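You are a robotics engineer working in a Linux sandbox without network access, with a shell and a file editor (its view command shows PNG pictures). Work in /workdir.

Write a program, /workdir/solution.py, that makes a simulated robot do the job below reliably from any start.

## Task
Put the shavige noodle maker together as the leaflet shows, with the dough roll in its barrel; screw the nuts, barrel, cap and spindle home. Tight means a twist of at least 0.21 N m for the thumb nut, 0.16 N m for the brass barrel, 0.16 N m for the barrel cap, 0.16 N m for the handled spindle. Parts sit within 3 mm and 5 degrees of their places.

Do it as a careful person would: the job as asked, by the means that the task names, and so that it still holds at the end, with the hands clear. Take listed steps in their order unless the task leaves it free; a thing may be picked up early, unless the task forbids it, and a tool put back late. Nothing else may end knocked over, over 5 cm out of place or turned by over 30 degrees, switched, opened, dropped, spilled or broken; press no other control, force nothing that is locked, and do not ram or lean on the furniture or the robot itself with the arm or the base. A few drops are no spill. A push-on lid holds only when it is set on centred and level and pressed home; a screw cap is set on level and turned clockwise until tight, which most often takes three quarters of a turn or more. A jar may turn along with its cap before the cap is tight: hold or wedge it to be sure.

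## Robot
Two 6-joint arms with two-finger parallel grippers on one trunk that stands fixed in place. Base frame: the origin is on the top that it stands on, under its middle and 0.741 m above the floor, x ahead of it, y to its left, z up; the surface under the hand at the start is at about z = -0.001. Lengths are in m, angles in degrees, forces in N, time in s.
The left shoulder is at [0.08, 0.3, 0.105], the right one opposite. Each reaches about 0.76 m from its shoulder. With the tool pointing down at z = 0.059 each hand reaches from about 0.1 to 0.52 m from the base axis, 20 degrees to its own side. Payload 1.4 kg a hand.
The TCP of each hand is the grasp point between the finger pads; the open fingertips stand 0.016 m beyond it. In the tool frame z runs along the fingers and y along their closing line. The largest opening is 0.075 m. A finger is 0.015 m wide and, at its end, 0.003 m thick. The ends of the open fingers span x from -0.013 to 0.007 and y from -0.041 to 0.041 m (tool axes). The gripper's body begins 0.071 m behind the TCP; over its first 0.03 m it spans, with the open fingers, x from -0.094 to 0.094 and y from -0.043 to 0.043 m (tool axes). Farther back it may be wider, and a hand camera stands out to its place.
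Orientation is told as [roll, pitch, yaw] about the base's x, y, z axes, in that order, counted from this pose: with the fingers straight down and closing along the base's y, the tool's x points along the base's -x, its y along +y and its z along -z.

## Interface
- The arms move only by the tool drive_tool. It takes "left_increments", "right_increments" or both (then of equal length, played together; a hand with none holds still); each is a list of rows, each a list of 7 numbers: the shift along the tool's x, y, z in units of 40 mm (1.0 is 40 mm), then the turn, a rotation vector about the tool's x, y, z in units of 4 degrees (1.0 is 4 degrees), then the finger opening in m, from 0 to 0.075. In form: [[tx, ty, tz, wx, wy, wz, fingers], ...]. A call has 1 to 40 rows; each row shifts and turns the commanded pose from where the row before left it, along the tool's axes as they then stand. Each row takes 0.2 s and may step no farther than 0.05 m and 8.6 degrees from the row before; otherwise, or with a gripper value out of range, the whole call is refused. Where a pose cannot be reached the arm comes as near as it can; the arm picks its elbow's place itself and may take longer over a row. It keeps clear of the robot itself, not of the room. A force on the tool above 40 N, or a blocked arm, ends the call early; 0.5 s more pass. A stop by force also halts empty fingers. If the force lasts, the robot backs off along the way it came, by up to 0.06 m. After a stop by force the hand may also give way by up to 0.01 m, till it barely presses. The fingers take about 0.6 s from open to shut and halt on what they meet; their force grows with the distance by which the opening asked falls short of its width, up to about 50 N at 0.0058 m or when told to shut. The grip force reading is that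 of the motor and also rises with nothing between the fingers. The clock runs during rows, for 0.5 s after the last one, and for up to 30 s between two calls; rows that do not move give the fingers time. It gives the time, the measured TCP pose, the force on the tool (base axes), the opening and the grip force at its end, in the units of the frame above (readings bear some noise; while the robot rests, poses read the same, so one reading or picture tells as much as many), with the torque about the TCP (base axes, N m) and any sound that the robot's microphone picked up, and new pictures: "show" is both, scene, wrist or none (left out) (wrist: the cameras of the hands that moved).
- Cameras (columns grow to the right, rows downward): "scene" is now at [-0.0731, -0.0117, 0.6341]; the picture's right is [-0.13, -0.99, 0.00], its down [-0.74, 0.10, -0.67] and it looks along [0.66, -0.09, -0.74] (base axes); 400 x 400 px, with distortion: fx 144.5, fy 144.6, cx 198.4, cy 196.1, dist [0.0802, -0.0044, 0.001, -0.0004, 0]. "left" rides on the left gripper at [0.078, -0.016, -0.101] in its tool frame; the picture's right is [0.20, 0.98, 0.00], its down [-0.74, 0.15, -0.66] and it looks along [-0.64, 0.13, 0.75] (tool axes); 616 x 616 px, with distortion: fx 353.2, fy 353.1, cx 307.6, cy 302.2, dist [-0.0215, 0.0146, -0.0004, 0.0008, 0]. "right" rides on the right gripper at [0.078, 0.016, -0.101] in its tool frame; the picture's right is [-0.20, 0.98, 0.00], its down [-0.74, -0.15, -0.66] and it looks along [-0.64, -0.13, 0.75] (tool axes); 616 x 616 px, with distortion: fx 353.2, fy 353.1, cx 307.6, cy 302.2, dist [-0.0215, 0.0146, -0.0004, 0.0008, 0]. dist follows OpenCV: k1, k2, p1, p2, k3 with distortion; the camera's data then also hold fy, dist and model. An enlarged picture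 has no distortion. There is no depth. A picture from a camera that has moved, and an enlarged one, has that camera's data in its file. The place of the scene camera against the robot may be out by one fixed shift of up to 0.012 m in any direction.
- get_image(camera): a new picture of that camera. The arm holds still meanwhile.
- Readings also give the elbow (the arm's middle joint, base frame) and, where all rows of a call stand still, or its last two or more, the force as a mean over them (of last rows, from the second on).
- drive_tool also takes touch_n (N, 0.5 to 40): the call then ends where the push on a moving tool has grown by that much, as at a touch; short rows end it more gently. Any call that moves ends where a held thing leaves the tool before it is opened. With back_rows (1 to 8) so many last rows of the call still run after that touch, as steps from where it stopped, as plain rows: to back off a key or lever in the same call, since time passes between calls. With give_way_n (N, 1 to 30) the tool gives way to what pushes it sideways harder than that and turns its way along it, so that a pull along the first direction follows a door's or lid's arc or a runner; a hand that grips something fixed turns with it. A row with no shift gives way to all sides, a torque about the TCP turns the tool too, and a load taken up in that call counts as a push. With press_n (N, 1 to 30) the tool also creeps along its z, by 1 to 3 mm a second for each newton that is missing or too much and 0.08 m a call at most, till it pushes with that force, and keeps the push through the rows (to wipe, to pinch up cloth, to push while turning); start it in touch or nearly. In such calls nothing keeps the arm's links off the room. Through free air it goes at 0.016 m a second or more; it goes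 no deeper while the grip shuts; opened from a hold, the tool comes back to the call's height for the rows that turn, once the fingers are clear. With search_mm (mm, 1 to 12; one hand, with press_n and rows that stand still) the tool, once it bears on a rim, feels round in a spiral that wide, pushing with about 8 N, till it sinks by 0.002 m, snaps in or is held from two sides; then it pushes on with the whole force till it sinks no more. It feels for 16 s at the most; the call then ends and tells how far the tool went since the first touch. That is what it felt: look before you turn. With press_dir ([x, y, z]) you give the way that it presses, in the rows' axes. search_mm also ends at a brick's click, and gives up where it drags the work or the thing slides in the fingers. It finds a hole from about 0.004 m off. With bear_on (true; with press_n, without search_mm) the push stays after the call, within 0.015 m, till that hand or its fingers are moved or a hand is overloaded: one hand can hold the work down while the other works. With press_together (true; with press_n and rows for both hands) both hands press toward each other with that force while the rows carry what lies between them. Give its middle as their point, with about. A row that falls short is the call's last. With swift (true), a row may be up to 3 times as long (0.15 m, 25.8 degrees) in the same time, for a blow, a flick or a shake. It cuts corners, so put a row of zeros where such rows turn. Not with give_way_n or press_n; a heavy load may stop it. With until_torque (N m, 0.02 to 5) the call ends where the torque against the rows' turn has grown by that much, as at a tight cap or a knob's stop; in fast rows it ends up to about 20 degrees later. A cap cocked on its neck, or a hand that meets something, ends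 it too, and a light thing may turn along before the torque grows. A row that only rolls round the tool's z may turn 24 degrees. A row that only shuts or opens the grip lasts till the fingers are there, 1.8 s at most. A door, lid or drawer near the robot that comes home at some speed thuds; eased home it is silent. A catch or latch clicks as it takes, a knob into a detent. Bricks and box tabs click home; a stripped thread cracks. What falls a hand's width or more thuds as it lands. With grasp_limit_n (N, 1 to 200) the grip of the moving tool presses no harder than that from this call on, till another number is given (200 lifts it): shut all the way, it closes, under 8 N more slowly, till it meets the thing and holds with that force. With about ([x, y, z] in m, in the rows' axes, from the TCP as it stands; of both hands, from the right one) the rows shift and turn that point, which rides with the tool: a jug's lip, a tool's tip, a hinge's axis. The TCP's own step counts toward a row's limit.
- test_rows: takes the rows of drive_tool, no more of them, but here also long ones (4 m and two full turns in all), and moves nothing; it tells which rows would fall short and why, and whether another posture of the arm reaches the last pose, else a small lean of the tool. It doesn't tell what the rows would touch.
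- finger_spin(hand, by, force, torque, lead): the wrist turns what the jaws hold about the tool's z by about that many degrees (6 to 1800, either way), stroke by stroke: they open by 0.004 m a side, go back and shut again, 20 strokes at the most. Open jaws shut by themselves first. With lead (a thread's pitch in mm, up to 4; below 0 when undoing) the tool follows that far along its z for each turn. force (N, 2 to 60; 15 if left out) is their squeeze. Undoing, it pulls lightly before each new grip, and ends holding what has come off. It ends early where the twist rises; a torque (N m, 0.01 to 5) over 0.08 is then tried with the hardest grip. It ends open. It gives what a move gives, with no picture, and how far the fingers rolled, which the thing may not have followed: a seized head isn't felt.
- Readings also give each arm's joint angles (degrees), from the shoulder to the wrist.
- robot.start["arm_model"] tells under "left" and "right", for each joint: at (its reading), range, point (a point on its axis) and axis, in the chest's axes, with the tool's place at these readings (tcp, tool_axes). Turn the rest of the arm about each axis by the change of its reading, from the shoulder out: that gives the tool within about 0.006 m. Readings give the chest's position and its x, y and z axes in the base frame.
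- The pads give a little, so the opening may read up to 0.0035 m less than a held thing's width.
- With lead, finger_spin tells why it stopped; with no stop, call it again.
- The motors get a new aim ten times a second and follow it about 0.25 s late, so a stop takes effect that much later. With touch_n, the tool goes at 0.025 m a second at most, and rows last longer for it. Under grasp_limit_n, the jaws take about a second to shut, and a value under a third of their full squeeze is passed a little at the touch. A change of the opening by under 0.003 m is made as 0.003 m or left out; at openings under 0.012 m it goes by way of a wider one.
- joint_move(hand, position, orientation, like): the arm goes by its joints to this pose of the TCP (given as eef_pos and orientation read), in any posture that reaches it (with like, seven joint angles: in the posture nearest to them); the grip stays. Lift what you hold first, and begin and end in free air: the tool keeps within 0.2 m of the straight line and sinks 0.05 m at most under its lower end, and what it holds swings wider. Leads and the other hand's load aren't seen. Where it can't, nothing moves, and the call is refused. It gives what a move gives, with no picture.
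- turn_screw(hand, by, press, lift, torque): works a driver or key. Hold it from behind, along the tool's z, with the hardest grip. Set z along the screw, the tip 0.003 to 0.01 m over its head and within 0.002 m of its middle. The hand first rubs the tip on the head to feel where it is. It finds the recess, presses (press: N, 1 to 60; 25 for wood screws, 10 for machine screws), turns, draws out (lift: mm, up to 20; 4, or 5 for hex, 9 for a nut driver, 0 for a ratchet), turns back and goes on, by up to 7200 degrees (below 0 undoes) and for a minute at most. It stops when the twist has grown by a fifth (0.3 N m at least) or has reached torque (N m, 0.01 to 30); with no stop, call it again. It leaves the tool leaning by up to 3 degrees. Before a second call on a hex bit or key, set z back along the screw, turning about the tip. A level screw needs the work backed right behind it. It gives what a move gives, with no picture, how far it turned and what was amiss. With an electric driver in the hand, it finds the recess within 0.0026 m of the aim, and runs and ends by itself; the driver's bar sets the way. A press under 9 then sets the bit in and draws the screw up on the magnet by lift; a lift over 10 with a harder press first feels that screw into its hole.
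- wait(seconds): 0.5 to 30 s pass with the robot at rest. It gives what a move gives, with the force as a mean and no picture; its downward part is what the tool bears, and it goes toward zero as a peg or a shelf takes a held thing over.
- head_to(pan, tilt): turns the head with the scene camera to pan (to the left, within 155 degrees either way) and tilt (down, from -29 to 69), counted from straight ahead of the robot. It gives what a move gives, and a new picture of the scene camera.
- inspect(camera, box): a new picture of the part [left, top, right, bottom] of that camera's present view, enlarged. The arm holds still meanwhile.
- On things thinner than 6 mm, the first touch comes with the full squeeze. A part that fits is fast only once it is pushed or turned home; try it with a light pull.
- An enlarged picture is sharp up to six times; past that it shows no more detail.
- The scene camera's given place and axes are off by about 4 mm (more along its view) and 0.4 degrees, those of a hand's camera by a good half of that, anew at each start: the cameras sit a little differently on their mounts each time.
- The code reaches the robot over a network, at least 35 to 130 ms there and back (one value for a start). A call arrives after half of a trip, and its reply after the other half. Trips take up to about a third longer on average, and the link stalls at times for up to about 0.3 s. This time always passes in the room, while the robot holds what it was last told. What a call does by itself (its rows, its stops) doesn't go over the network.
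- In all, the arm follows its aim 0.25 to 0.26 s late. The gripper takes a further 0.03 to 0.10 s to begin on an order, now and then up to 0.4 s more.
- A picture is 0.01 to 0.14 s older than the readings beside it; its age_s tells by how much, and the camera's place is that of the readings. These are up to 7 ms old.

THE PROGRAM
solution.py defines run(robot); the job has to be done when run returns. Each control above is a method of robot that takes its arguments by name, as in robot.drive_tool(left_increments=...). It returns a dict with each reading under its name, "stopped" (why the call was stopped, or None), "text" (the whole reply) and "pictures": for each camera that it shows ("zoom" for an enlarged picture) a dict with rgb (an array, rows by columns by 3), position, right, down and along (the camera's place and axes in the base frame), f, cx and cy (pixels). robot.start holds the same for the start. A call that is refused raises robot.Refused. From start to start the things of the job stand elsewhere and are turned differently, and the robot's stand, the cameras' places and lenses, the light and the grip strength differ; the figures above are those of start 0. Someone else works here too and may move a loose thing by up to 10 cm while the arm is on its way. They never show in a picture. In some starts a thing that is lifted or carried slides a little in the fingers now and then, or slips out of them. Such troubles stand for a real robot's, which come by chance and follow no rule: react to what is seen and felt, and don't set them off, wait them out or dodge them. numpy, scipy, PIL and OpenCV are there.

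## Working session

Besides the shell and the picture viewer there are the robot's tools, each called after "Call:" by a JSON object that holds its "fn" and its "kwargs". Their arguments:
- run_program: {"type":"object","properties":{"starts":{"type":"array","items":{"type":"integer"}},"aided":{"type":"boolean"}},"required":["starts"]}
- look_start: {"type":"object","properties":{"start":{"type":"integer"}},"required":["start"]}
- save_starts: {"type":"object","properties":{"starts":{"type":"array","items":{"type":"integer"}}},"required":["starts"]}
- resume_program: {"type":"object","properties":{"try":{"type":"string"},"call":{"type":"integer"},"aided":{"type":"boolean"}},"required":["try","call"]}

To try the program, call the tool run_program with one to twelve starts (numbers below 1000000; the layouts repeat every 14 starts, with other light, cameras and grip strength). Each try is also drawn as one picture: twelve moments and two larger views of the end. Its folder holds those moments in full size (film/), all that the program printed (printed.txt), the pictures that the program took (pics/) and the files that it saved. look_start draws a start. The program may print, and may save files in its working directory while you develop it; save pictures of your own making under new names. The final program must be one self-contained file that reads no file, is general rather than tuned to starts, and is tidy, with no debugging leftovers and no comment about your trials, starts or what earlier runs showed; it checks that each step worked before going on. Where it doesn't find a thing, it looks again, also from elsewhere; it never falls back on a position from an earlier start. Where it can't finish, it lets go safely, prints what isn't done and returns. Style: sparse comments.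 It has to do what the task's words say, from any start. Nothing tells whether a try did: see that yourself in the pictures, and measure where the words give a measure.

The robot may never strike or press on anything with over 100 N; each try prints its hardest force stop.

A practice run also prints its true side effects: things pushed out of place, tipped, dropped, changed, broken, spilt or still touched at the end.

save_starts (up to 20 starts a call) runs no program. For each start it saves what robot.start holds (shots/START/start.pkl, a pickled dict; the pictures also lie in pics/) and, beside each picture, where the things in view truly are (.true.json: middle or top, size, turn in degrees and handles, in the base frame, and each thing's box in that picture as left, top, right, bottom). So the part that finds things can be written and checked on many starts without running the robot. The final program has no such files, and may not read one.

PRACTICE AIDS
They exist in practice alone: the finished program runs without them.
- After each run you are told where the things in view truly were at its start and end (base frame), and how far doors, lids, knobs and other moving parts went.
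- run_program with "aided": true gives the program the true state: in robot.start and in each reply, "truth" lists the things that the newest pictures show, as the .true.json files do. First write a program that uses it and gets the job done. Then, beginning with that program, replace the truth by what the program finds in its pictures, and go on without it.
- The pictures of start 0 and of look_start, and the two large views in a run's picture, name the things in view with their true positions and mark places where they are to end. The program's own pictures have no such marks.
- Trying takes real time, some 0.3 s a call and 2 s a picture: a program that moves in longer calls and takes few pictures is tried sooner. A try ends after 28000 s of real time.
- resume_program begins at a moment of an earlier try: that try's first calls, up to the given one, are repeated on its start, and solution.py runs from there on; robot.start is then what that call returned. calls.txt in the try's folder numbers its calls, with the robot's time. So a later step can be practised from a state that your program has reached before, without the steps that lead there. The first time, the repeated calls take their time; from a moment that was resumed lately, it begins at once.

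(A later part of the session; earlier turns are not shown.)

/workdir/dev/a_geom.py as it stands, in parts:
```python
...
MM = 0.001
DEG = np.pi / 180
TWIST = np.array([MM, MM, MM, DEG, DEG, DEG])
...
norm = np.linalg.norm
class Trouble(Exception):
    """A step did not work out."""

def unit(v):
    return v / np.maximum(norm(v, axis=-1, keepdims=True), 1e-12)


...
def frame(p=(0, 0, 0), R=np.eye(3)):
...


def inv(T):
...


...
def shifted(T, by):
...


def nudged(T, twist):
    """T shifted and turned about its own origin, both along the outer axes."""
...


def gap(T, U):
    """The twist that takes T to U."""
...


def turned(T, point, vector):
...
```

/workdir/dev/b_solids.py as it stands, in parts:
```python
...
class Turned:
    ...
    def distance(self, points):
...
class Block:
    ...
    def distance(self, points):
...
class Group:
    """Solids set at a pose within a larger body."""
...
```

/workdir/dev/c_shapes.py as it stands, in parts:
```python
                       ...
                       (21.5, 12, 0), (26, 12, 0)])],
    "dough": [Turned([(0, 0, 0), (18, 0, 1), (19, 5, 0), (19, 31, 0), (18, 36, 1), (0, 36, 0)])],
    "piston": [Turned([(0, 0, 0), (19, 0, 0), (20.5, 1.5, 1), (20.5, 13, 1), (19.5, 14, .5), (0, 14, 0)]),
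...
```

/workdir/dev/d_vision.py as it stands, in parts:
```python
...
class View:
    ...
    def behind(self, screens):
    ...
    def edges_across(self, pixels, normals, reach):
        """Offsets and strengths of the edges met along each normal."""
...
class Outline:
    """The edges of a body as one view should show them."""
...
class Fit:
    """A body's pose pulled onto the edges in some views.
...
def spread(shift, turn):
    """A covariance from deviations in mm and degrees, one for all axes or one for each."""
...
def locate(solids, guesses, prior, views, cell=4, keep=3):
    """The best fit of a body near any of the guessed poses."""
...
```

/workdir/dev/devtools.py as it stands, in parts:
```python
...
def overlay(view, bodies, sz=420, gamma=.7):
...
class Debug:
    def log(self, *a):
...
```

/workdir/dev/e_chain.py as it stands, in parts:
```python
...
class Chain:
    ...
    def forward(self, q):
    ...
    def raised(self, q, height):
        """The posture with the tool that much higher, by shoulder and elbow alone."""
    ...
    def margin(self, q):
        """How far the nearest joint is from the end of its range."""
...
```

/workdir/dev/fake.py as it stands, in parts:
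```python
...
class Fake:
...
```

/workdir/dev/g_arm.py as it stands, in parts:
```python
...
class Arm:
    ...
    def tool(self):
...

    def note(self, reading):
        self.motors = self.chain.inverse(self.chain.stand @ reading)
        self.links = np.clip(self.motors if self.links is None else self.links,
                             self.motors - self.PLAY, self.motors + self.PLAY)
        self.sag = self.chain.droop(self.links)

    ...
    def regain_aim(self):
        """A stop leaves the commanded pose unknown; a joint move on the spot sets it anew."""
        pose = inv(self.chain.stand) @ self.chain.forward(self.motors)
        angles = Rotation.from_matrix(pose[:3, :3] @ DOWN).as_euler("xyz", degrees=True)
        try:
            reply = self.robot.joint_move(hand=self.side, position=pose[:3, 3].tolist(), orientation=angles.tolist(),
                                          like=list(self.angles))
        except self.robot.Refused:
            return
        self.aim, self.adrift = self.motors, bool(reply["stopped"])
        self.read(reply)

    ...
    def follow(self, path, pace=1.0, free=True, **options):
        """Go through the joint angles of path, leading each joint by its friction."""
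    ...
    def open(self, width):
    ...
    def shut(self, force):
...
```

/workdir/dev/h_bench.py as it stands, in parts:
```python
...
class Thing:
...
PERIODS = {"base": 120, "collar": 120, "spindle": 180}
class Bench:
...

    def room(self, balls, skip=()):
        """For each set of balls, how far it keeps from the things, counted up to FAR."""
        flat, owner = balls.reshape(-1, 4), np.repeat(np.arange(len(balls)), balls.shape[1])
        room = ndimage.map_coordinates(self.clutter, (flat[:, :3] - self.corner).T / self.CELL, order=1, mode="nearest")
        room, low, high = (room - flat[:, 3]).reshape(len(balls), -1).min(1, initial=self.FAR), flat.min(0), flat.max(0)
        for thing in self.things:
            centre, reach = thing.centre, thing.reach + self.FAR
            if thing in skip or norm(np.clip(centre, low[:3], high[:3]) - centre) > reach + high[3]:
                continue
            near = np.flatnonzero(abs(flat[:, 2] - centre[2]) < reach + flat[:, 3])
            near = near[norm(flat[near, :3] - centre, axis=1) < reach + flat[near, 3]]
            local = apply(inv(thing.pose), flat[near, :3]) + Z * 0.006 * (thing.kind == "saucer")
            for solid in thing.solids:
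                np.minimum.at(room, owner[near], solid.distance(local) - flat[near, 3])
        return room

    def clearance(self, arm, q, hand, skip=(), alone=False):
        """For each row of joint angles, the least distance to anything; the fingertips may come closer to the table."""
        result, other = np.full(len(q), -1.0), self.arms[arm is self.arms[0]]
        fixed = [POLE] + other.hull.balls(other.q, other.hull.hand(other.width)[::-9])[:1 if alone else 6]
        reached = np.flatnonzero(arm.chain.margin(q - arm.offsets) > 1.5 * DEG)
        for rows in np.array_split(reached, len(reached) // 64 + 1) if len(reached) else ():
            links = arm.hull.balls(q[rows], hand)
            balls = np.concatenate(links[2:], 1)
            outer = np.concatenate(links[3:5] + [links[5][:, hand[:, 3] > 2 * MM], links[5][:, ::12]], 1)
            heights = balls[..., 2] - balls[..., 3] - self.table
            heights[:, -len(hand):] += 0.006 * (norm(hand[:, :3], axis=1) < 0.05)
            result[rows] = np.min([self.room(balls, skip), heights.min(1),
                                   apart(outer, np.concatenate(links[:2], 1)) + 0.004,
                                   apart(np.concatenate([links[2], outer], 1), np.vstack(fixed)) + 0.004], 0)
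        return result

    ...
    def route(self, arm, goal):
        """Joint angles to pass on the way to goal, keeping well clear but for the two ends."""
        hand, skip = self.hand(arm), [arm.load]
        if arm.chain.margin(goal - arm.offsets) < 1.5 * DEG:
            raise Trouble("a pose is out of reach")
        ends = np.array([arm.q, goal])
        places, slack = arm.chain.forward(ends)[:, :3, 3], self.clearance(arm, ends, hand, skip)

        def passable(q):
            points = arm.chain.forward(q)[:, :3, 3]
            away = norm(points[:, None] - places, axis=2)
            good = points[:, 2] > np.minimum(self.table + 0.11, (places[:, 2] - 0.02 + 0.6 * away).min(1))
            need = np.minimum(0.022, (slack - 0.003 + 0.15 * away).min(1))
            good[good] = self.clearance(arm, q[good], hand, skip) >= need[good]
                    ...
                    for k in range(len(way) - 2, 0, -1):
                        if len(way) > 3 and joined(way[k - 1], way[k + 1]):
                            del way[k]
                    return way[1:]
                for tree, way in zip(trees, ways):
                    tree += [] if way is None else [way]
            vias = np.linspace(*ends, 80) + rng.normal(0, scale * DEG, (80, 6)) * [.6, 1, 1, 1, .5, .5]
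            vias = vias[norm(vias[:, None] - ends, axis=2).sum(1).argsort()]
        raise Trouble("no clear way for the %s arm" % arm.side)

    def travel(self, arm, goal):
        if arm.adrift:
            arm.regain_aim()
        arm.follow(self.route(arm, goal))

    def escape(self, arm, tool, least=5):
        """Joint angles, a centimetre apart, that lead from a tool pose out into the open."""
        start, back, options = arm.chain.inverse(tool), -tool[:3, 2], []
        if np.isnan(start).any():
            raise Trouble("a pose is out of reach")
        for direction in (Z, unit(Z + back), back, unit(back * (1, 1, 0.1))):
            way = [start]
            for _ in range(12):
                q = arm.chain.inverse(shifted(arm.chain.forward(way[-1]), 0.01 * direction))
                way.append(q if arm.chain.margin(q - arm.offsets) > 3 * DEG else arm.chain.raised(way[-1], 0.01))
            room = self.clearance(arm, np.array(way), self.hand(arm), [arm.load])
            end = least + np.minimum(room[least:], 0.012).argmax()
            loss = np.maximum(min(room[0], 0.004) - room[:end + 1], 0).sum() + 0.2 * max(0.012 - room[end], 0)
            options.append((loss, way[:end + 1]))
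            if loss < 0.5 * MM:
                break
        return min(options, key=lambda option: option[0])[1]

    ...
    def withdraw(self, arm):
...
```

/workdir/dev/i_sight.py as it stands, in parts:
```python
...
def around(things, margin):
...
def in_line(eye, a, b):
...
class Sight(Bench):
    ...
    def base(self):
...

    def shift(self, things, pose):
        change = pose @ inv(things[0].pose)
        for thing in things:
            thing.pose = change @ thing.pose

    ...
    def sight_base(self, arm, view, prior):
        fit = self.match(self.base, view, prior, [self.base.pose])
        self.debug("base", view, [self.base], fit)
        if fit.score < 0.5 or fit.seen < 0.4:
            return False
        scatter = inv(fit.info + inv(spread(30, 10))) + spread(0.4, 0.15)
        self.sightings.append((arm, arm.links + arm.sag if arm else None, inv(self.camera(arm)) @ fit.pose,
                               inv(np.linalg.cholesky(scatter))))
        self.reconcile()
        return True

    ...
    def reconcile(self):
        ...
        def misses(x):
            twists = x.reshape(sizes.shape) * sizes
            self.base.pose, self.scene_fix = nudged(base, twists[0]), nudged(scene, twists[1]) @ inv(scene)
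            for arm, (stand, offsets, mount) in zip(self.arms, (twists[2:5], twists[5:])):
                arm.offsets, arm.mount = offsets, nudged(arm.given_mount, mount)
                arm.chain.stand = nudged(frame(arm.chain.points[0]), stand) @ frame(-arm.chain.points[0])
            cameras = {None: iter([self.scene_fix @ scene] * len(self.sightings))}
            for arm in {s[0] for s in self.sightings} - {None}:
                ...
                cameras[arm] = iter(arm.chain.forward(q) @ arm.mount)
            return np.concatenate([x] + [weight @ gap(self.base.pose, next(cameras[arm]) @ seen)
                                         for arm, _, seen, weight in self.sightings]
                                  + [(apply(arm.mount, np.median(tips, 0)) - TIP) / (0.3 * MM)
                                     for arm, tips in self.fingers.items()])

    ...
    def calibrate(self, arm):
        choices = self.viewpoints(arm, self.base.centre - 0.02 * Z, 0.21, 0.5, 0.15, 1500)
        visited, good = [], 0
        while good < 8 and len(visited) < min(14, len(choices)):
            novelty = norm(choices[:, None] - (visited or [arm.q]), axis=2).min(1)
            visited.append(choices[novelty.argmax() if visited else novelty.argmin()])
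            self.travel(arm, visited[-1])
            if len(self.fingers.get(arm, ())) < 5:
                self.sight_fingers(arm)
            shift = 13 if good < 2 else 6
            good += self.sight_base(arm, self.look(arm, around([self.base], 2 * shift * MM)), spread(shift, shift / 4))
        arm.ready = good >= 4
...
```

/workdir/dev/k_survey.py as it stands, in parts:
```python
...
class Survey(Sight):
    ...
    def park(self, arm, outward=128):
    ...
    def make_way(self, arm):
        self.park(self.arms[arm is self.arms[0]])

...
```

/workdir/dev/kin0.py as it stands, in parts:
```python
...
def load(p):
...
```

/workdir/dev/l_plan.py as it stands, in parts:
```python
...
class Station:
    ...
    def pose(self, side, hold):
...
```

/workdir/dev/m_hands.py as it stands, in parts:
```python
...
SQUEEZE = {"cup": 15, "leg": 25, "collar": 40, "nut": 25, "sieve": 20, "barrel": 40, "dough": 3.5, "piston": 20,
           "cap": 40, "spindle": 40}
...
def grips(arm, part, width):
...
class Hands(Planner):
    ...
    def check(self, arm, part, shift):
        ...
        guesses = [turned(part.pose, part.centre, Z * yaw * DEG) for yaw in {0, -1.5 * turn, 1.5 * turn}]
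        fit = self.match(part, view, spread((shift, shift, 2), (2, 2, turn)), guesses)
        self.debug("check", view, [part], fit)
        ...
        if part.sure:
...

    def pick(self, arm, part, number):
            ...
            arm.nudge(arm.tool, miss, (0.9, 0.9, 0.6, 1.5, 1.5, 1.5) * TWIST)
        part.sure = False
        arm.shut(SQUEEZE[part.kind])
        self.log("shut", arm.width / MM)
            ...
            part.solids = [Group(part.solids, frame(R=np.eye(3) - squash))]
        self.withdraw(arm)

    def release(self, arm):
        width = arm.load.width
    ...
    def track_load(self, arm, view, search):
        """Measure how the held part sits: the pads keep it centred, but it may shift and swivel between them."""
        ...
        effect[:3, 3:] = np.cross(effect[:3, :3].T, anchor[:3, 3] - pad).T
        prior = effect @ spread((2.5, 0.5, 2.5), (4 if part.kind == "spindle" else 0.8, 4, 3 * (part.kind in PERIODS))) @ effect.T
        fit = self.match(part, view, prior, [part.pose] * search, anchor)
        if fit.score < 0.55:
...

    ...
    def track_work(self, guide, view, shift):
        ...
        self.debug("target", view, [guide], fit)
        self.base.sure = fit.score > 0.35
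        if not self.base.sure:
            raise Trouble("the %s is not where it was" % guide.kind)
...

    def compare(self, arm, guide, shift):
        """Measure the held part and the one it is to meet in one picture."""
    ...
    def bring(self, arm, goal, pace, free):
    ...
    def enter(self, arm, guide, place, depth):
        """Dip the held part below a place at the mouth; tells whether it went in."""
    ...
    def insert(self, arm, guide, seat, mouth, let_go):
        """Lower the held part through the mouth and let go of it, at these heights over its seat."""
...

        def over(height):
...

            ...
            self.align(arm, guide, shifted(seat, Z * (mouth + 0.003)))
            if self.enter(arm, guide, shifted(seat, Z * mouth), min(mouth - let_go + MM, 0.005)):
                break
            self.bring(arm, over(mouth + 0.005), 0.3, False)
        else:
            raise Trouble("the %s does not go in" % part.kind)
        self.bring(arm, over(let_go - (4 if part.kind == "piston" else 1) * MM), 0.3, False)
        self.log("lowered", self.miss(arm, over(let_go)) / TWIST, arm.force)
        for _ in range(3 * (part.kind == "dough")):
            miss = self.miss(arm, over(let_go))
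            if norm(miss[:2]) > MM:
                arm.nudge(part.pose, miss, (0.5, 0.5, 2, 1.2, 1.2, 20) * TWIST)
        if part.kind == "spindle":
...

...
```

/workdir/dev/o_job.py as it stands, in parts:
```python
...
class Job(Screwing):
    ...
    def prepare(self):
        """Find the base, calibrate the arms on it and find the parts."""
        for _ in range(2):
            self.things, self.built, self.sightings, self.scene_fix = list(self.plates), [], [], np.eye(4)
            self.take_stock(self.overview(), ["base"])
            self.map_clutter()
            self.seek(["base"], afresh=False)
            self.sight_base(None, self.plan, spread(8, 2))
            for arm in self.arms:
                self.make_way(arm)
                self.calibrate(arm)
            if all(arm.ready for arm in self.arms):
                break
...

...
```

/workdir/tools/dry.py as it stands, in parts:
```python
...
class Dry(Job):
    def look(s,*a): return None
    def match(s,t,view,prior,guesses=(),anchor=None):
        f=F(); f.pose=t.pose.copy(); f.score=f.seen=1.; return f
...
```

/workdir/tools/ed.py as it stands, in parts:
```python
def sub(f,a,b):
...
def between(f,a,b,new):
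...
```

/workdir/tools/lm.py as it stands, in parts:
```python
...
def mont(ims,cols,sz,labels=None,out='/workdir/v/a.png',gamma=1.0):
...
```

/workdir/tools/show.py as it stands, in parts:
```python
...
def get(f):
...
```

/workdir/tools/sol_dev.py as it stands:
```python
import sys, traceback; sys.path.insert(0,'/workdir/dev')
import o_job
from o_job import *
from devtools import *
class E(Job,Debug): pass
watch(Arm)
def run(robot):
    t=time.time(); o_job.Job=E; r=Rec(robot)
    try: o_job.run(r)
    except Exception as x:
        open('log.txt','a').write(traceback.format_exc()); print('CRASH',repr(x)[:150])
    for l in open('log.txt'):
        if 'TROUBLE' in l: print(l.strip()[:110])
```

View /workdir/v/a.png

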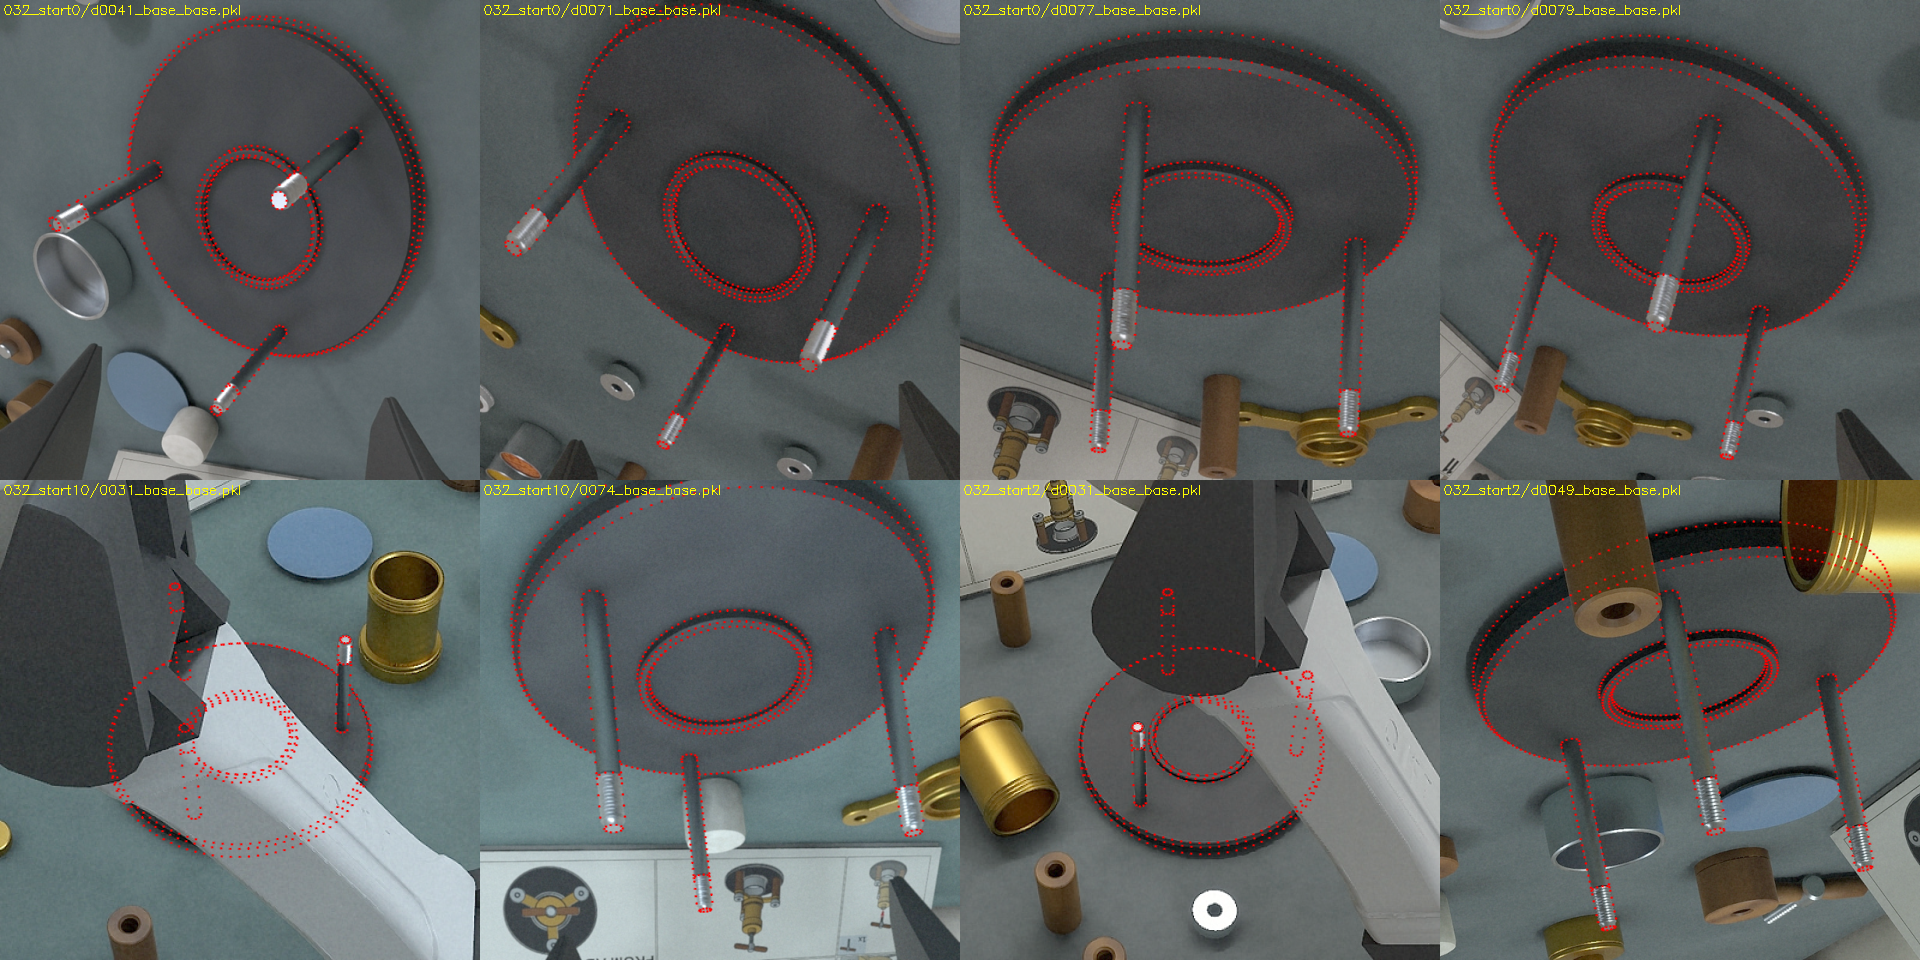

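```bash
cd /workdir && cat >> dev/d_vision.py <<'EOF'


def shake(solids, fit, prior, view):
    """Better a fit that may have caught on wrong edges, by random jumps of some pixels in all its freedoms."""
    rng = np.random.default_rng(0)
    for reach in (20, 10, 14, 7):
        line = Outline(solids, fit.pose, view, 10)
        if len(line.weights) < 8:
            break
        slope, shares = np.einsum("nk,nkj->nj", line.normals, line.flow), line.weights / line.weights.sum()
        stiffness = slope.T @ (slope * shares[:, None]) * 6 / reach ** 2 + inv(prior + 1e-12 * np.eye(6))
        jumps = rng.normal(size=(4000, 6)) @ inv(np.linalg.cholesky(stiffness))
        strengths = view.edges_across(line.pixels, line.normals, 4 * reach)[1]
        strengths = ndimage.gaussian_filter1d(ndimage.maximum_filter1d(strengths, reach // 2 | 1), reach / 6)
        steps = np.clip(slope @ jumps.T + 4 * reach + 0.5, 0, 8 * reach).astype(int)
        best = np.argsort(shares @ np.take_along_axis(strengths, steps, 1))[-4:]
        fit = max([fit] + [Fit(solids, nudged(fit.pose, jump), prior, [view], (reach / 3, reach / 5, 1.4, 0.8))
                           for jump in jumps[best]], key=lambda f: f.score)
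    return fit
EOF
cat > /tmp/c.py <<'EOF'
import sys,glob,time; sys.path.insert(0,'/workdir/dev'); sys.path.insert(0,'/workdir/tools')
from show import *
ims=[];ns=[]
for f in sorted(glob.glob('runs/03[2-6]_start*/dbg/*base_base.pkl')):
    if pickle.load(open(f,'rb'))['score']>.56: continue
    d,v,s=get(f); T=d['guess']; t=time.time(); ray=unit(T[:3,3]-v.pose[:3,3])
    gs=[turned(shifted(T,ray*far),T[:3,3],ray*a*DEG) for a in range(-8,9,4) for far in (-.025,-.012,0,.012,.025)]
    sc=v.f/norm(T[:3,3]-v.pose[:3,3])*.013
    fit=locate(s,gs,spread(13,4),[v],int(np.clip(sc/7,2,8))); a=fit.score
    fit=shake(s,fit,spread(13,4),v)
    print(f[5:17],f[-18:-14],'%.2f -> %.2f -> %.2f'%(d['score'],a,fit.score),gap(T,fit.pose)/U,'%.1fs'%(time.time()-t))
    if fit.score<.66 and len(ims)<8: ims.append(overlay(v,[(s,fit.pose)],480)); ns.append(f[5:17]+f[-18:])
if ims: mont(ims,4,480,ns)
EOF
python /tmp/c.py
```

```text
032_start0/d 0041 0.45 -> 0.80 -> 0.80 [ -4.7   -2.81 -11.35   0.99   2.05   1.97] 1.5s
032_start0/d 0044 0.52 -> 0.73 -> 0.73 [  1.95  -1.58 -10.58  -0.6    1.63   1.83] 1.3s
032_start10/ 0031 0.32 -> 0.32 -> 0.32 [-7.01  5.99 10.31 -0.15  0.31 -1.16] 0.9s
032_start10/ 0038 0.49 -> 0.77 -> 0.77 [ 4.8   4.99 -8.06  2.12  0.72 -0.  ] 1.3s
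032_start10/ 0041 0.50 -> 0.69 -> 0.69 [ 0.99  1.85 -7.45  1.54 -0.17  0.09] 1.4s
032_start2/d 0031 0.44 -> 0.44 -> 0.44 [ 1.54 -0.6  -2.53  0.17 -0.2  -0.38] 0.9s
032_start7/d 0062 0.45 -> 0.86 -> 0.86 [-19.69  -9.04 -10.16  -0.09   6.71  -2.08] 1.4s
032_start7/d 0065 0.48 -> 0.59 -> 0.85 [ -0.7  -30.98 -19.08  -2.65   3.84  -2.02] 1.4s
032_start7/d 0068 0.42 -> 0.80 -> 0.86 [-14.89 -25.15 -13.26  -2.08   5.65  -2.2 ] 1.3s
036_start0/d 0042 0.46 -> 0.80 -> 0.80 [ -4.65  -2.52 -12.05   0.98   2.02   1.92] 1.4s
036_start0/d 0045 0.52 -> 0.73 -> 0.73 [  1.13  -2.16 -11.42  -0.62   1.64   1.67] 1.3s
036_start10/ 0036 0.44 -> 0.42 -> 0.76 [-20.81  11.41 -20.67   1.81   2.43  -1.76] 1.3s
036_start10/ 0039 0.46 -> 0.49 -> 0.76 [ -3.83  16.51 -23.99   4.34   1.54  -1.72] 1.3s
036_start4/d 0040 0.53 -> 0.79 -> 0.80 [ -2.82  -1.48 -10.59   1.17  -0.86  -0.47] 1.4s
036_start5/d 0063 0.51 -> 0.46 -> 0.89 [-2.84 17.99 -8.31  4.73  5.25 -5.37] 1.3s
036_start5/d 0066 0.54 -> 0.58 -> 0.88 [ -7.1  -26.14  -5.45  -0.55   2.24  -6.23] 1.2s
036_start5/d 0069 0.41 -> 0.47 -> 0.80 [-8.69 -0.18  2.28 -0.46  2.11 -5.13] 1.3s
036_start5/d 0072 0.42 -> 0.81 -> 0.85 [-1.2   3.93  1.5   2.83  1.85 -4.38] 1.3s
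036_start5/d 0125 0.52 -> 0.39 -> 0.89 [-3.21 19.52 -8.6   4.71  5.15 -5.29] 1.2s
036_start5/d 0127 0.47 -> 0.87 -> 0.87 [ -6.43 -25.45  -6.43  -0.65   2.07  -5.75] 1.2s
036_start5/d 0129 0.36 -> 0.46 -> 0.80 [  0.78 -23.63  -3.32  -0.22   0.87  -5.59] 1.3s
036_start5/d 0131 0.51 -> 0.76 -> 0.85 [-1.74 -4.78 -7.83  2.85  2.63 -5.77] 1.2s
036_start5/d 0133 0.44 -> 0.84 -> 0.84 [-6.52  0.12 -3.81  2.33  4.09 -5.27] 1.3s
036_start5/d 0137 0.49 -> 0.86 -> 0.86 [-2.85 -0.54 -1.36  0.69  2.72 -5.32] 1.3s
036_start5/d 0139 0.48 -> 0.51 -> 0.81 [-1.02  0.64 -0.96  2.51  2.73 -4.89] 1.3s
036_start5/d 0141 0.48 -> 0.83 -> 0.83 [-0.77 -2.22 -1.21  2.1   2.43 -4.93] 1.3s
036_start5/d 0143 0.42 -> 0.85 -> 0.86 [-5.95 -1.74 -3.29  0.86  3.5  -5.16] 1.3s
036_start5/d 0145 0.55 -> 0.87 -> 0.87 [-6.31 -6.08 -1.51 -0.13  3.09 -5.59] 1.4s
036_start5/d 0147 0.46 -> 0.85 -> 0.86 [ 1.33 -2.55  0.02  0.1   1.95 -6.  ] 1.4s
036_start7/d 0063 0.38 -> 0.45 -> 0.86 [-19.02  -8.85 -10.31  -0.03   6.63  -2.05] 1.3s
036_start7/d 0066 0.47 -> 0.67 -> 0.83 [ -0.5  -31.33 -19.82  -2.65   3.84  -2.04] 1.4s
036_start7/d 0069 0.44 -> 0.74 -> 0.86 [-14.62 -25.2  -13.98  -2.07   5.63  -2.23] 1.2s
036_start7/d 0077 0.56 -> 0.88 -> 0.88 [ 2.99  0.94 -3.08  0.37  0.9  -0.04] 1.3s
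```

```bash
cd /workdir && cat tools/ed.py && python - <<'EOF'
import sys; sys.path.insert(0,'tools')
from ed import *
sub('dev/c_shapes.py','(0, 0, 0), (18, 0, 1), (19, 5, 0), (19, 31, 0), (18, 36, 1), (0, 36, 0)','(0, 0, 0), (15, 0, 0), (18, 3, 1), (19, 6.4, 0), (19, 32.4, 0), (18, 36, 1), (0, 36, 0)')
# aim
sub('dev/g_arm.py','''    def note(self, reading):''','''    def within(self, q):
        return np.clip(q, *(self.chain.limits + np.array([2, -2]) * DEG).T + self.offsets)

    def note(self, reading):''')
sub('dev/h_bench.py','''        if arm.adrift:
            arm.regain_aim()
        arm.follow(self.route(arm, goal))
''','''        for _ in range(2):
            if arm.adrift:
                arm.regain_aim()
            self.other(arm).adrift = True
            arm.follow(self.route(arm, goal))
            arm.adrift = norm(gap(arm.tool, arm.chain.forward(goal))[:3]) > 6 * MM
            self.log("arrived", gap(arm.tool, arm.chain.forward(goal)) / TWIST, "ADRIFT" * int(arm.adrift))
            if not arm.adrift:
                break
''')
sub('dev/h_bench.py','''    def room(self, balls''','''    def other(self, arm):
        return self.arms[arm is self.arms[0]]

    def room(self, balls''')
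sub('dev/h_bench.py','self.arms[arm is self.arms[0]]\n        fixed','self.other(arm)\n        fixed')
sub('dev/k_survey.py','self.park(self.arms[arm is self.arms[0]])','self.park(self.other(arm))')
sub('dev/g_arm.py','"""A stop leaves the commanded pose unknown; a joint move on the spot sets it anew."""','"""A stop, or the other arm\'s joint move, shifts the commanded pose; a joint move on the spot sets it anew."""')
sub('dev/h_bench.py','ends = np.array([arm.q, goal])','ends = np.array([arm.within(arm.q), goal])')
sub('dev/h_bench.py','''                way.append(q if arm.chain.margin(q - arm.offsets) > 3 * DEG else arm.chain.raised(way[-1], 0.01))''','''                reached = arm.chain.margin(q - arm.offsets) > 3 * DEG
                way.append(q if reached else arm.within(arm.chain.raised(way[-1], 0.01)))''')
# calibration
sub('dev/i_sight.py','''        fit = self.match(self.base, view, prior, [self.base.pose])
''','''        pose, ray = self.base.pose, unit(self.base.centre - view.pose[:3, 3])
        guesses = [nudged(pose, np.r_[far * ray, roll * ray] * np.sqrt(np.diag(prior)))
                   for far in range(-2, 3) for roll in range(-2, 3)]
        fit = self.match(self.base, view, prior, guesses, thorough=True)
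''')
between('dev/i_sight.py','    def match(','    def shift(','''    def match(self, thing, view, prior, guesses=(), anchor=None, thorough=False):
        """Fit a thing near any of the guesses or, without them, from where it is thought to be; nothing is moved."""
        eye = view.pose[:3, 3]
        view = view.behind([(t.solids, t.pose) for t in self.things if t is not thing and in_line(eye, t, thing)])
        if not len(guesses):
            return Fit(thing.solids, thing.pose if anchor is None else anchor, prior, [view], start=thing.pose)
        scale = view.f / norm(thing.centre - eye) * np.sqrt(prior[:2, :2].max())
        fit = locate(thing.solids, guesses, prior, [view], int(np.clip(scale / 7, 2, 8)))
        return shake(thing.solids, fit, prior, view) if thorough else fit

''')
sub('dev/i_sight.py','''            return np.concatenate([x] + [weight @ gap(self.base.pose, next(cameras[arm]) @ seen)
                                         for arm, _, seen, weight in self.sightings]
''','''            errors = [weight @ gap(self.base.pose, next(cameras[arm]) @ seen) for arm, _, seen, weight in self.sightings]
            return np.concatenate([x] + [e / (1 + e @ e / 60) ** 0.25 for e in errors]
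''')
between('dev/i_sight.py','        visited, good = [], 0','            if len(self.fingers','''        visited, good = [], 0
        while good < 8 and len(visited) < min(14, len(choices)):
            novelty = norm(choices[:, None] - (visited or [arm.q]), axis=2).min(1)
            visited.append(choices[novelty.argmax() if visited else novelty.argmin()])
            try:
                self.travel(arm, arm.within(visited[-1]))
            except Blocked:
                continue
''')
sub('dev/i_sight.py','spread(shift, shift / 4)','spread(shift, shift / 3.3)')
sub('dev/i_sight.py','around([self.base], 2 * shift * MM)','around([self.base], 2.5 * shift * MM)')
sub('dev/a_geom.py','''def unit(v):''','''class Blocked(Trouble):
    """A move was not begun, for want of a way."""


def unit(v):''')
sub('dev/h_bench.py','raise Trouble("no clear way','raise Blocked("no clear way')
sub('dev/h_bench.py','''        if arm.chain.margin(goal - arm.offsets) < 1.5 * DEG:
            raise Trouble(''','''        if arm.chain.margin(goal - arm.offsets) < 1.5 * DEG:
            raise Blocked(''')
# hands
sub('dev/m_hands.py','fit = self.match(part, view, spread((shift, shift, 2), (2, 2, turn)), guesses)','fit = self.match(part, view, spread((shift, shift, 2), (2, 2, turn)), guesses, thorough=True)')
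between('dev/m_hands.py','        part.sure = False\n        arm.shut','        self.withdraw(arm)\n\n    def release','''        miss, part.sure = gap(arm.tool, part.pose @ hold)[:3] @ arm.tool[:3, :3], False
        if norm(miss) > 5 * MM:
            raise Trouble("the fingers do not get around the %s" % part.kind)
        arm.shut(SQUEEZE[part.kind])
        self.log("shut", arm.width / MM)
        if not grips(arm, part, width):
            raise Trouble("the fingers did not close on the %s" % part.kind)
        arm.load, part.hold, part.width = part, number, width
        part.anchor = part.grip = shifted(inv(hold), miss * (1, 0, 1))
        if part.kind == "dough":
            part.solids = [Group(part.solids, frame(R=np.eye(3) - 0.105 * np.outer(hold[:3, 1], hold[:3, 1])))]
''')
sub('dev/m_hands.py','''        prior = effect @ spread((2.5, 0.5, 2.5), (4 if part.kind == "spindle" else 0.8, 4, 3 * (part.kind in PERIODS))) @ effect.T
''','''        swivels = 4 if part.kind == "spindle" else 0.8, 4, 3 * (part.kind in PERIODS)
        # The size of the squashed dough does not tell its distance.
        prior = effect @ spread((2.5 * (part.kind != "dough"), 0.5, 2.5), swivels) @ effect.T
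''')
sub('dev/m_hands.py','''        self.base.sure = fit.score > 0.35
''','''        if fit.seen < 0.04:
            return
        self.base.sure = fit.score > 0.35
''')
between('dev/m_hands.py','            if self.enter(arm, guide, shifted(seat, Z * mouth)','        for _ in range(3 * (part.kind == "dough"))','''            if self.enter(arm, guide, shifted(seat, Z * mouth), min(mouth - let_go + MM, 0.005)):
                self.bring(arm, over(let_go - (4 if part.kind == "piston" else 1) * MM), 0.3, False)
                miss = self.miss(arm, over(let_go))
                self.log("lowered", miss / TWIST, arm.force)
                if max(norm(miss[:2]), -miss[2]) < 5 * MM:
                    break
            self.bring(arm, over(mouth + 0.005), 0.3, False)
            self.compare(arm, guide, 2)
        else:
            raise Trouble("the %s does not go in" % part.kind)
''')
EOF
grep -h lowered runs/036_start*/log.txt | tr -d '[]' | awk '{print $6}' | sort -n | head -8 | tr '\n' ' '; sed -n '/def insert/,/def set_down/p' dev/m_hands.py; cat tools/dry.py dev/fake.py; cp tools/sol_dev.py solution.py; time python tools/dry.py 10
```

```text
def sub(f,a,b):
    f='/workdir/dev/'+f; s=open(f).read(); assert a in s,(f,a); open(f,'w').write(s.replace(a,b))
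def between(f,a,b,new):
    f='/workdir/dev/'+f; s=open(f).read(); i=s.index(a); j=s.index(b,i+1) if b else len(s); open(f,'w').write(s[:i]+new+s[j:])
-6.58 -5.54 -1.64 -1.26 -0.9 -0.83 -0.8 -0.75     def insert(self, arm, guide, seat, mouth, let_go):
        """Lower the held part through the mouth and let go of it, at these heights over its seat."""
        part, seat = arm.load, inv(guide.pose) @ seat

        def over(height):
            return guide.pose @ shifted(seat, Z * height)

        self.shunned.append(over(let_go + 3 * MM) @ inv(part.grip))
        self.travel(arm, self.escape(arm, over(mouth + 0.008) @ inv(part.grip), 1)[-1])
        self.compare(arm, guide, 3)
        self.close_in(arm, over(mouth + 0.004) @ inv(part.grip), 1)
        for attempt in range(4):
            self.align(arm, guide, shifted(seat, Z * (mouth + 0.003)))
            if self.enter(arm, guide, shifted(seat, Z * mouth), min(mouth - let_go + MM, 0.005)):
                break
            self.bring(arm, over(mouth + 0.005), 0.3, False)
        else:
            raise Trouble("the %s does not go in" % part.kind)
        self.bring(arm, over(let_go - (4 if part.kind == "piston" else 1) * MM), 0.3, False)
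        self.log("lowered", self.miss(arm, over(let_go)) / TWIST, arm.force)
        for _ in range(3 * (part.kind == "dough")):
            miss = self.miss(arm, over(let_go))
            if norm(miss[:2]) > MM:
                arm.nudge(part.pose, miss, (0.5, 0.5, 2, 1.2, 1.2, 20) * TWIST)
        if part.kind == "spindle":
            twists = frame(R=rot(np.outer(np.arange(1, 7) * -5 * DEG, Z)))
            tools = nudged(part.pose, self.miss(arm, over(let_go - 2 * MM))) @ twists @ inv(part.grip)
            arm.follow(arm.chain.inverse(tools), 0.5, False)
        self.release(arm)

    def set_down(self, arm, pose):
# dry run of the whole job on the kinematic stand-in with perfect vision
import sys,traceback; sys.path.insert(0,'/workdir/dev')
from offl import *
class F: pass
class Dry(Job):
    def look(s,*a): return None
    def match(s,t,view,prior,guesses=(),anchor=None):
        f=F(); f.pose=t.pose.copy(); f.score=f.seen=1.; return f
    def pick(s,arm,part,n): s.robot.grip=s.holds[part.kind].widths[n]-.001; super().pick(arm,part,n)
    def embrace(s,arc,*a): s.robot.grip=arc.band[2]*MM-.001; super().embrace(arc,*a)
    def tighten(s,arc,kind,pitch): arc.arm.shut(50); arc.sweep(arc.yaw-20*DEG,.7,pitch); arc.strain(.4); return True
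Arm.FRICTION=Arm.PLAY=np.zeros(6)
for l in map(int,sys.argv[1:]):
    t0=time.time(); s=world(Dry,l); out=[]
    s.log=lambda *a: a[0]=='move' and (abs(a[5])>35 or a[2]=='stop') and out.append('%s%s %s l%d'%(a[1][:4],'*' if a[2]=='stop' else '','LR'[a[3]],a[5])) or a[0]=='wrench' and out.append(str(np.round(a[2:])))
    for k,p in (('sieve',(.143,-.377)),('piston',(.138,-.402))):
        if s.missing([k]): s.things.append(Thing(k,frame((*p,s.table))))
    try:
        for st in STEPS: s.step(*st)
        s.clear_hands()
    except Exception: print(traceback.format_exc()[-900:])
    print(l,' | '.join(out),'cpu %.0fs sim %.0fs calls %d'%(time.time()-t0,s.robot.t,s.robot.n))
"""Offline stand-in: kinematic robot without pictures."""
from i_sight import *
import pickle
class Fake:
    class Refused(Exception): pass
    def __init__(s,layout):
        s.start=pickle.load(open('/workdir/shots/%d/start.pkl'%layout,'rb')); s.state={k:v for k,v in s.start.items() if k.startswith(('left_','right_'))}; s.n=0; s.t=0; s.truth=[]
    def drive_tool(s,**k):
        s.n+=1
        for side in ('left','right'):
            rows=k.get(side+'_increments')
            if not rows: continue
            T=frame(s.state[side+'_eef_pos'],Rotation.from_euler('xyz',s.state[side+'_orientation'],degrees=True).as_matrix()@DOWN)
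            m=3 if k.get('swift') else 1
            for r in np.array(rows):
                assert norm(r[:3])*.04<=.05*m and norm(r[3:6])*4<=8.6*m and 0<=r[6]<=.075
                T=T@frame(r[:3]*.04,rot(r[3:6]*4*DEG))
            s.t+=.2*len(rows)+.6
            s.state[side+'_eef_pos']=T[:3,3]; s.state[side+'_orientation']=Rotation.from_matrix(T[:3,:3]@DOWN).as_euler('xyz',degrees=True); s.state[side+'_width']=r[6] if r[6] else getattr(s,'grip',0)
        return dict(s.state,stopped=None,text='')
    def joint_move(s,**k): return dict(s.state,stopped=None,text='')
10 spin R l37 | [ 25. -47.  33.  33.  16.] cpu 26s sim 704s calls 441Traceback (most recent call last):
  File "<stdin>", line 3, in <module>
  File "/workdir/tools/ed.py", line 2, in sub
    f='/workdir/dev/'+f; s=open(f).read(); assert a in s,(f,a); open(f,'w').write(s.replace(a,b))
                           ~~~~^^^
FileNotFoundError: [Errno 2] No such file or directory: '/workdir/dev/dev/c_shapes.py'

real	0m26.668s
user	0m26.238s
sys	0m0.536s
```

```bash
cd /workdir && sed -i "s#f='/workdir/dev/'+f;#f='/workdir/dev/'+f.replace('dev/','');#" tools/ed.py && python - <<'EOF'
import sys; sys.path.insert(0,'tools')
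from ed import *
sub('dev/c_shapes.py','(0, 0, 0), (18, 0, 1), (19, 5, 0), (19, 31, 0), (18, 36, 1), (0, 36, 0)','(0, 0, 0), (15, 0, 0), (18, 3, 1), (19, 6.4, 0), (19, 32.4, 0), (18, 36, 1), (0, 36, 0)')
# aim
sub('dev/g_arm.py','''    def note(self, reading):''','''    def within(self, q):
        return np.clip(q, *(self.chain.limits + np.array([2, -2]) * DEG).T + self.offsets)

    def note(self, reading):''')
sub('dev/h_bench.py','''        if arm.adrift:
            arm.regain_aim()
        arm.follow(self.route(arm, goal))
''','''        for _ in range(2):
            if arm.adrift:
                arm.regain_aim()
            self.other(arm).adrift = True
            arm.follow(self.route(arm, goal))
            arm.adrift = norm(gap(arm.tool, arm.chain.forward(goal))[:3]) > 6 * MM
            self.log("arrived", gap(arm.tool, arm.chain.forward(goal)) / TWIST, "ADRIFT" * int(arm.adrift))
            if not arm.adrift:
                break
''')
sub('dev/h_bench.py','self.arms[arm is self.arms[0]]\n        fixed','self.other(arm)\n        fixed')
sub('dev/h_bench.py','''    def room(self, balls''','''    def other(self, arm):
        return self.arms[arm is self.arms[0]]

    def room(self, balls''')
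sub('dev/k_survey.py','self.park(self.arms[arm is self.arms[0]])','self.park(self.other(arm))')
sub('dev/g_arm.py','"""A stop leaves the commanded pose unknown; a joint move on the spot sets it anew."""','"""A stop, or the other arm\'s joint move, shifts the commanded pose; a joint move on the spot sets it anew."""')
sub('dev/h_bench.py','ends = np.array([arm.q, goal])','ends = np.array([arm.within(arm.q), goal])')
sub('dev/h_bench.py','''                way.append(q if arm.chain.margin(q - arm.offsets) > 3 * DEG else arm.chain.raised(way[-1], 0.01))''','''                reached = arm.chain.margin(q - arm.offsets) > 3 * DEG
                way.append(q if reached else arm.within(arm.chain.raised(way[-1], 0.01)))''')
# calibration
sub('dev/i_sight.py','''        fit = self.match(self.base, view, prior, [self.base.pose])
''','''        pose, ray = self.base.pose, unit(self.base.centre - view.pose[:3, 3])
        guesses = [nudged(pose, np.r_[far * ray, roll * ray] * np.sqrt(np.diag(prior)))
                   for far in range(-2, 3) for roll in range(-2, 3)]
        fit = self.match(self.base, view, prior, guesses, thorough=True)
''')
between('dev/i_sight.py','    def match(','    def shift(','''    def match(self, thing, view, prior, guesses=(), anchor=None, thorough=False):
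        """Fit a thing near any of the guesses or, without them, from where it is thought to be; nothing is moved."""
        eye = view.pose[:3, 3]
        view = view.behind([(t.solids, t.pose) for t in self.things if t is not thing and in_line(eye, t, thing)])
        if not len(guesses):
            return Fit(thing.solids, thing.pose if anchor is None else anchor, prior, [view], start=thing.pose)
        scale = view.f / norm(thing.centre - eye) * np.sqrt(prior[:2, :2].max())
        fit = locate(thing.solids, guesses, prior, [view], int(np.clip(scale / 7, 2, 8)))
        return shake(thing.solids, fit, prior, view) if thorough else fit

''')
sub('dev/i_sight.py','''            return np.concatenate([x] + [weight @ gap(self.base.pose, next(cameras[arm]) @ seen)
                                         for arm, _, seen, weight in self.sightings]
''','''            errors = [weight @ gap(self.base.pose, next(cameras[arm]) @ seen) for arm, _, seen, weight in self.sightings]
            return np.concatenate([x] + [e / (1 + e @ e / 60) ** 0.25 for e in errors]
''')
between('dev/i_sight.py','        visited, good = [], 0','            if len(self.fingers','''        visited, good = [], 0
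        while good < 8 and len(visited) < min(14, len(choices)):
            novelty = norm(choices[:, None] - (visited or [arm.q]), axis=2).min(1)
            visited.append(choices[novelty.argmax() if visited else novelty.argmin()])
            try:
                self.travel(arm, arm.within(visited[-1]))
            except Blocked:
                continue
''')
sub('dev/i_sight.py','spread(shift, shift / 4)','spread(shift, shift / 3.3)')
sub('dev/i_sight.py','around([self.base], 2 * shift * MM)','around([self.base], 2.5 * shift * MM)')
sub('dev/a_geom.py','''def unit(v):''','''class Blocked(Trouble):
    """A move was not begun, for want of a way."""


def unit(v):''')
sub('dev/h_bench.py','raise Trouble("no clear way','raise Blocked("no clear way')
sub('dev/h_bench.py','''        if arm.chain.margin(goal - arm.offsets) < 1.5 * DEG:
            raise Trouble(''','''        if arm.chain.margin(goal - arm.offsets) < 1.5 * DEG:
            raise Blocked(''')
# hands
sub('dev/m_hands.py','fit = self.match(part, view, spread((shift, shift, 2), (2, 2, turn)), guesses)','fit = self.match(part, view, spread((shift, shift, 2), (2, 2, turn)), guesses, thorough=True)')
between('dev/m_hands.py','        part.sure = False\n        arm.shut','        self.withdraw(arm)\n\n    def release','''        miss, part.sure = gap(arm.tool, part.pose @ hold)[:3] @ arm.tool[:3, :3], False
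        if norm(miss) > 5 * MM:
            raise Trouble("the fingers do not get around the %s" % part.kind)
        arm.shut(SQUEEZE[part.kind])
        self.log("shut", arm.width / MM)
        if not grips(arm, part, width):
            raise Trouble("the fingers did not close on the %s" % part.kind)
        arm.load, part.hold, part.width = part, number, width
        part.anchor = part.grip = shifted(inv(hold), miss * (1, 0, 1))
        if part.kind == "dough":
            part.solids = [Group(part.solids, frame(R=np.eye(3) - 0.105 * np.outer(hold[:3, 1], hold[:3, 1])))]
''')
sub('dev/m_hands.py','''        prior = effect @ spread((2.5, 0.5, 2.5), (4 if part.kind == "spindle" else 0.8, 4, 3 * (part.kind in PERIODS))) @ effect.T
''','''        swivels = 4 if part.kind == "spindle" else 0.8, 4, 3 * (part.kind in PERIODS)
        # The size of the squashed dough does not tell its distance.
        prior = effect @ spread((2.5 * (part.kind != "dough"), 0.5, 2.5), swivels) @ effect.T
''')
sub('dev/m_hands.py','''        self.base.sure = fit.score > 0.35
''','''        if fit.seen < 0.04:
            return
        self.base.sure = fit.score > 0.35
''')
between('dev/m_hands.py','            if self.enter(arm, guide, shifted(seat, Z * mouth)','        for _ in range(3 * (part.kind == "dough"))','''            if self.enter(arm, guide, shifted(seat, Z * mouth), min(mouth - let_go + MM, 0.005)):
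                self.bring(arm, over(let_go - (4 if part.kind == "piston" else 1) * MM), 0.3, False)
                miss = self.miss(arm, over(let_go))
                self.log("lowered", miss / TWIST, arm.force)
                if max(norm(miss[:2]), -miss[2]) < 5 * MM:
                    break
            self.bring(arm, over(mouth + 0.005), 0.3, False)
            self.compare(arm, guide, 2)
        else:
            raise Trouble("the %s does not go in" % part.kind)
''')
EOF
sed -i 's/guesses=(),anchor=None):/guesses=(),anchor=None,thorough=0):/' tools/dry.py; cp tools/sol_dev.py solution.py; python tools/dry.py 10; python - <<'EOF'
import sys,glob; sys.path.insert(0,'/workdir/dev'); sys.path.insert(0,'/workdir/tools')
from offl import *
from show import get
# track_load on the saved dough pictures, and sight_base / reconcile on a saved view
class E(Quiet,Job):
    def debug(s,tag,v,th,fit): g=gap(th[0].pose,fit.pose); print(tag,'%.2f'%fit.score,g[:3]@th[0].pose[:3,:3]/MM,g[3:]@th[0].pose[:3,:3]/DEG)
for l in (0,2,4,10):
    e=E(Fake(l)); d,v,s=get(sorted(glob.glob('/workdir/runs/036_start%d/dbg/*held_dough.pkl'%l))[0])
    class A: pass
    a=A(); a.tool=d['screens'][2]; a.width=.0335; p=a.load=Thing('dough',d['guess']); p.width=.038; p.anchor=p.grip=inv(a.tool)@d['guess']; p.solids=[Group(p.solids,frame(R=np.diag([1,.895,1])))]
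    e.track_load(a,v,True)
d,v,s=get('/workdir/runs/036_start5/dbg/0063_base_base.pkl'); e.built=[Thing('base',d['guess'])]; print(e.sight_base(e.arms[1],v,spread(13,4)))
EOF
```

```text
10 spin R l37 | [ 25. -47.  33.  33.  16.] cpu 28s sim 704s calls 441
held 0.69 [-0.49  0.36 -3.77] [ 0.71  0.85 -0.  ]
held 0.68 [-0.49 -0.6  -0.16] [-0.68  0.85  0.  ]
held 0.69 [-0.8  -0.58 -1.35] [-0.62  1.39  0.  ]
held 0.53 [-0.46 -0.39  3.25] [0.56 0.81 0.  ]
base 0.89 [-3.34 17.91 -8.31] [ 4.58  5.37 -5.37]
True
```

```bash
cd /workdir && grep -h "^real" runs/036_start*/printed.txt
```

```text
real 1737 cpu 133 414852
real 2143 cpu 72 398800
real 2187 cpu 220 466600
real 2017 cpu 83 399060
real 240 cpu 23 398884
real 1129 cpu 126 399008
```

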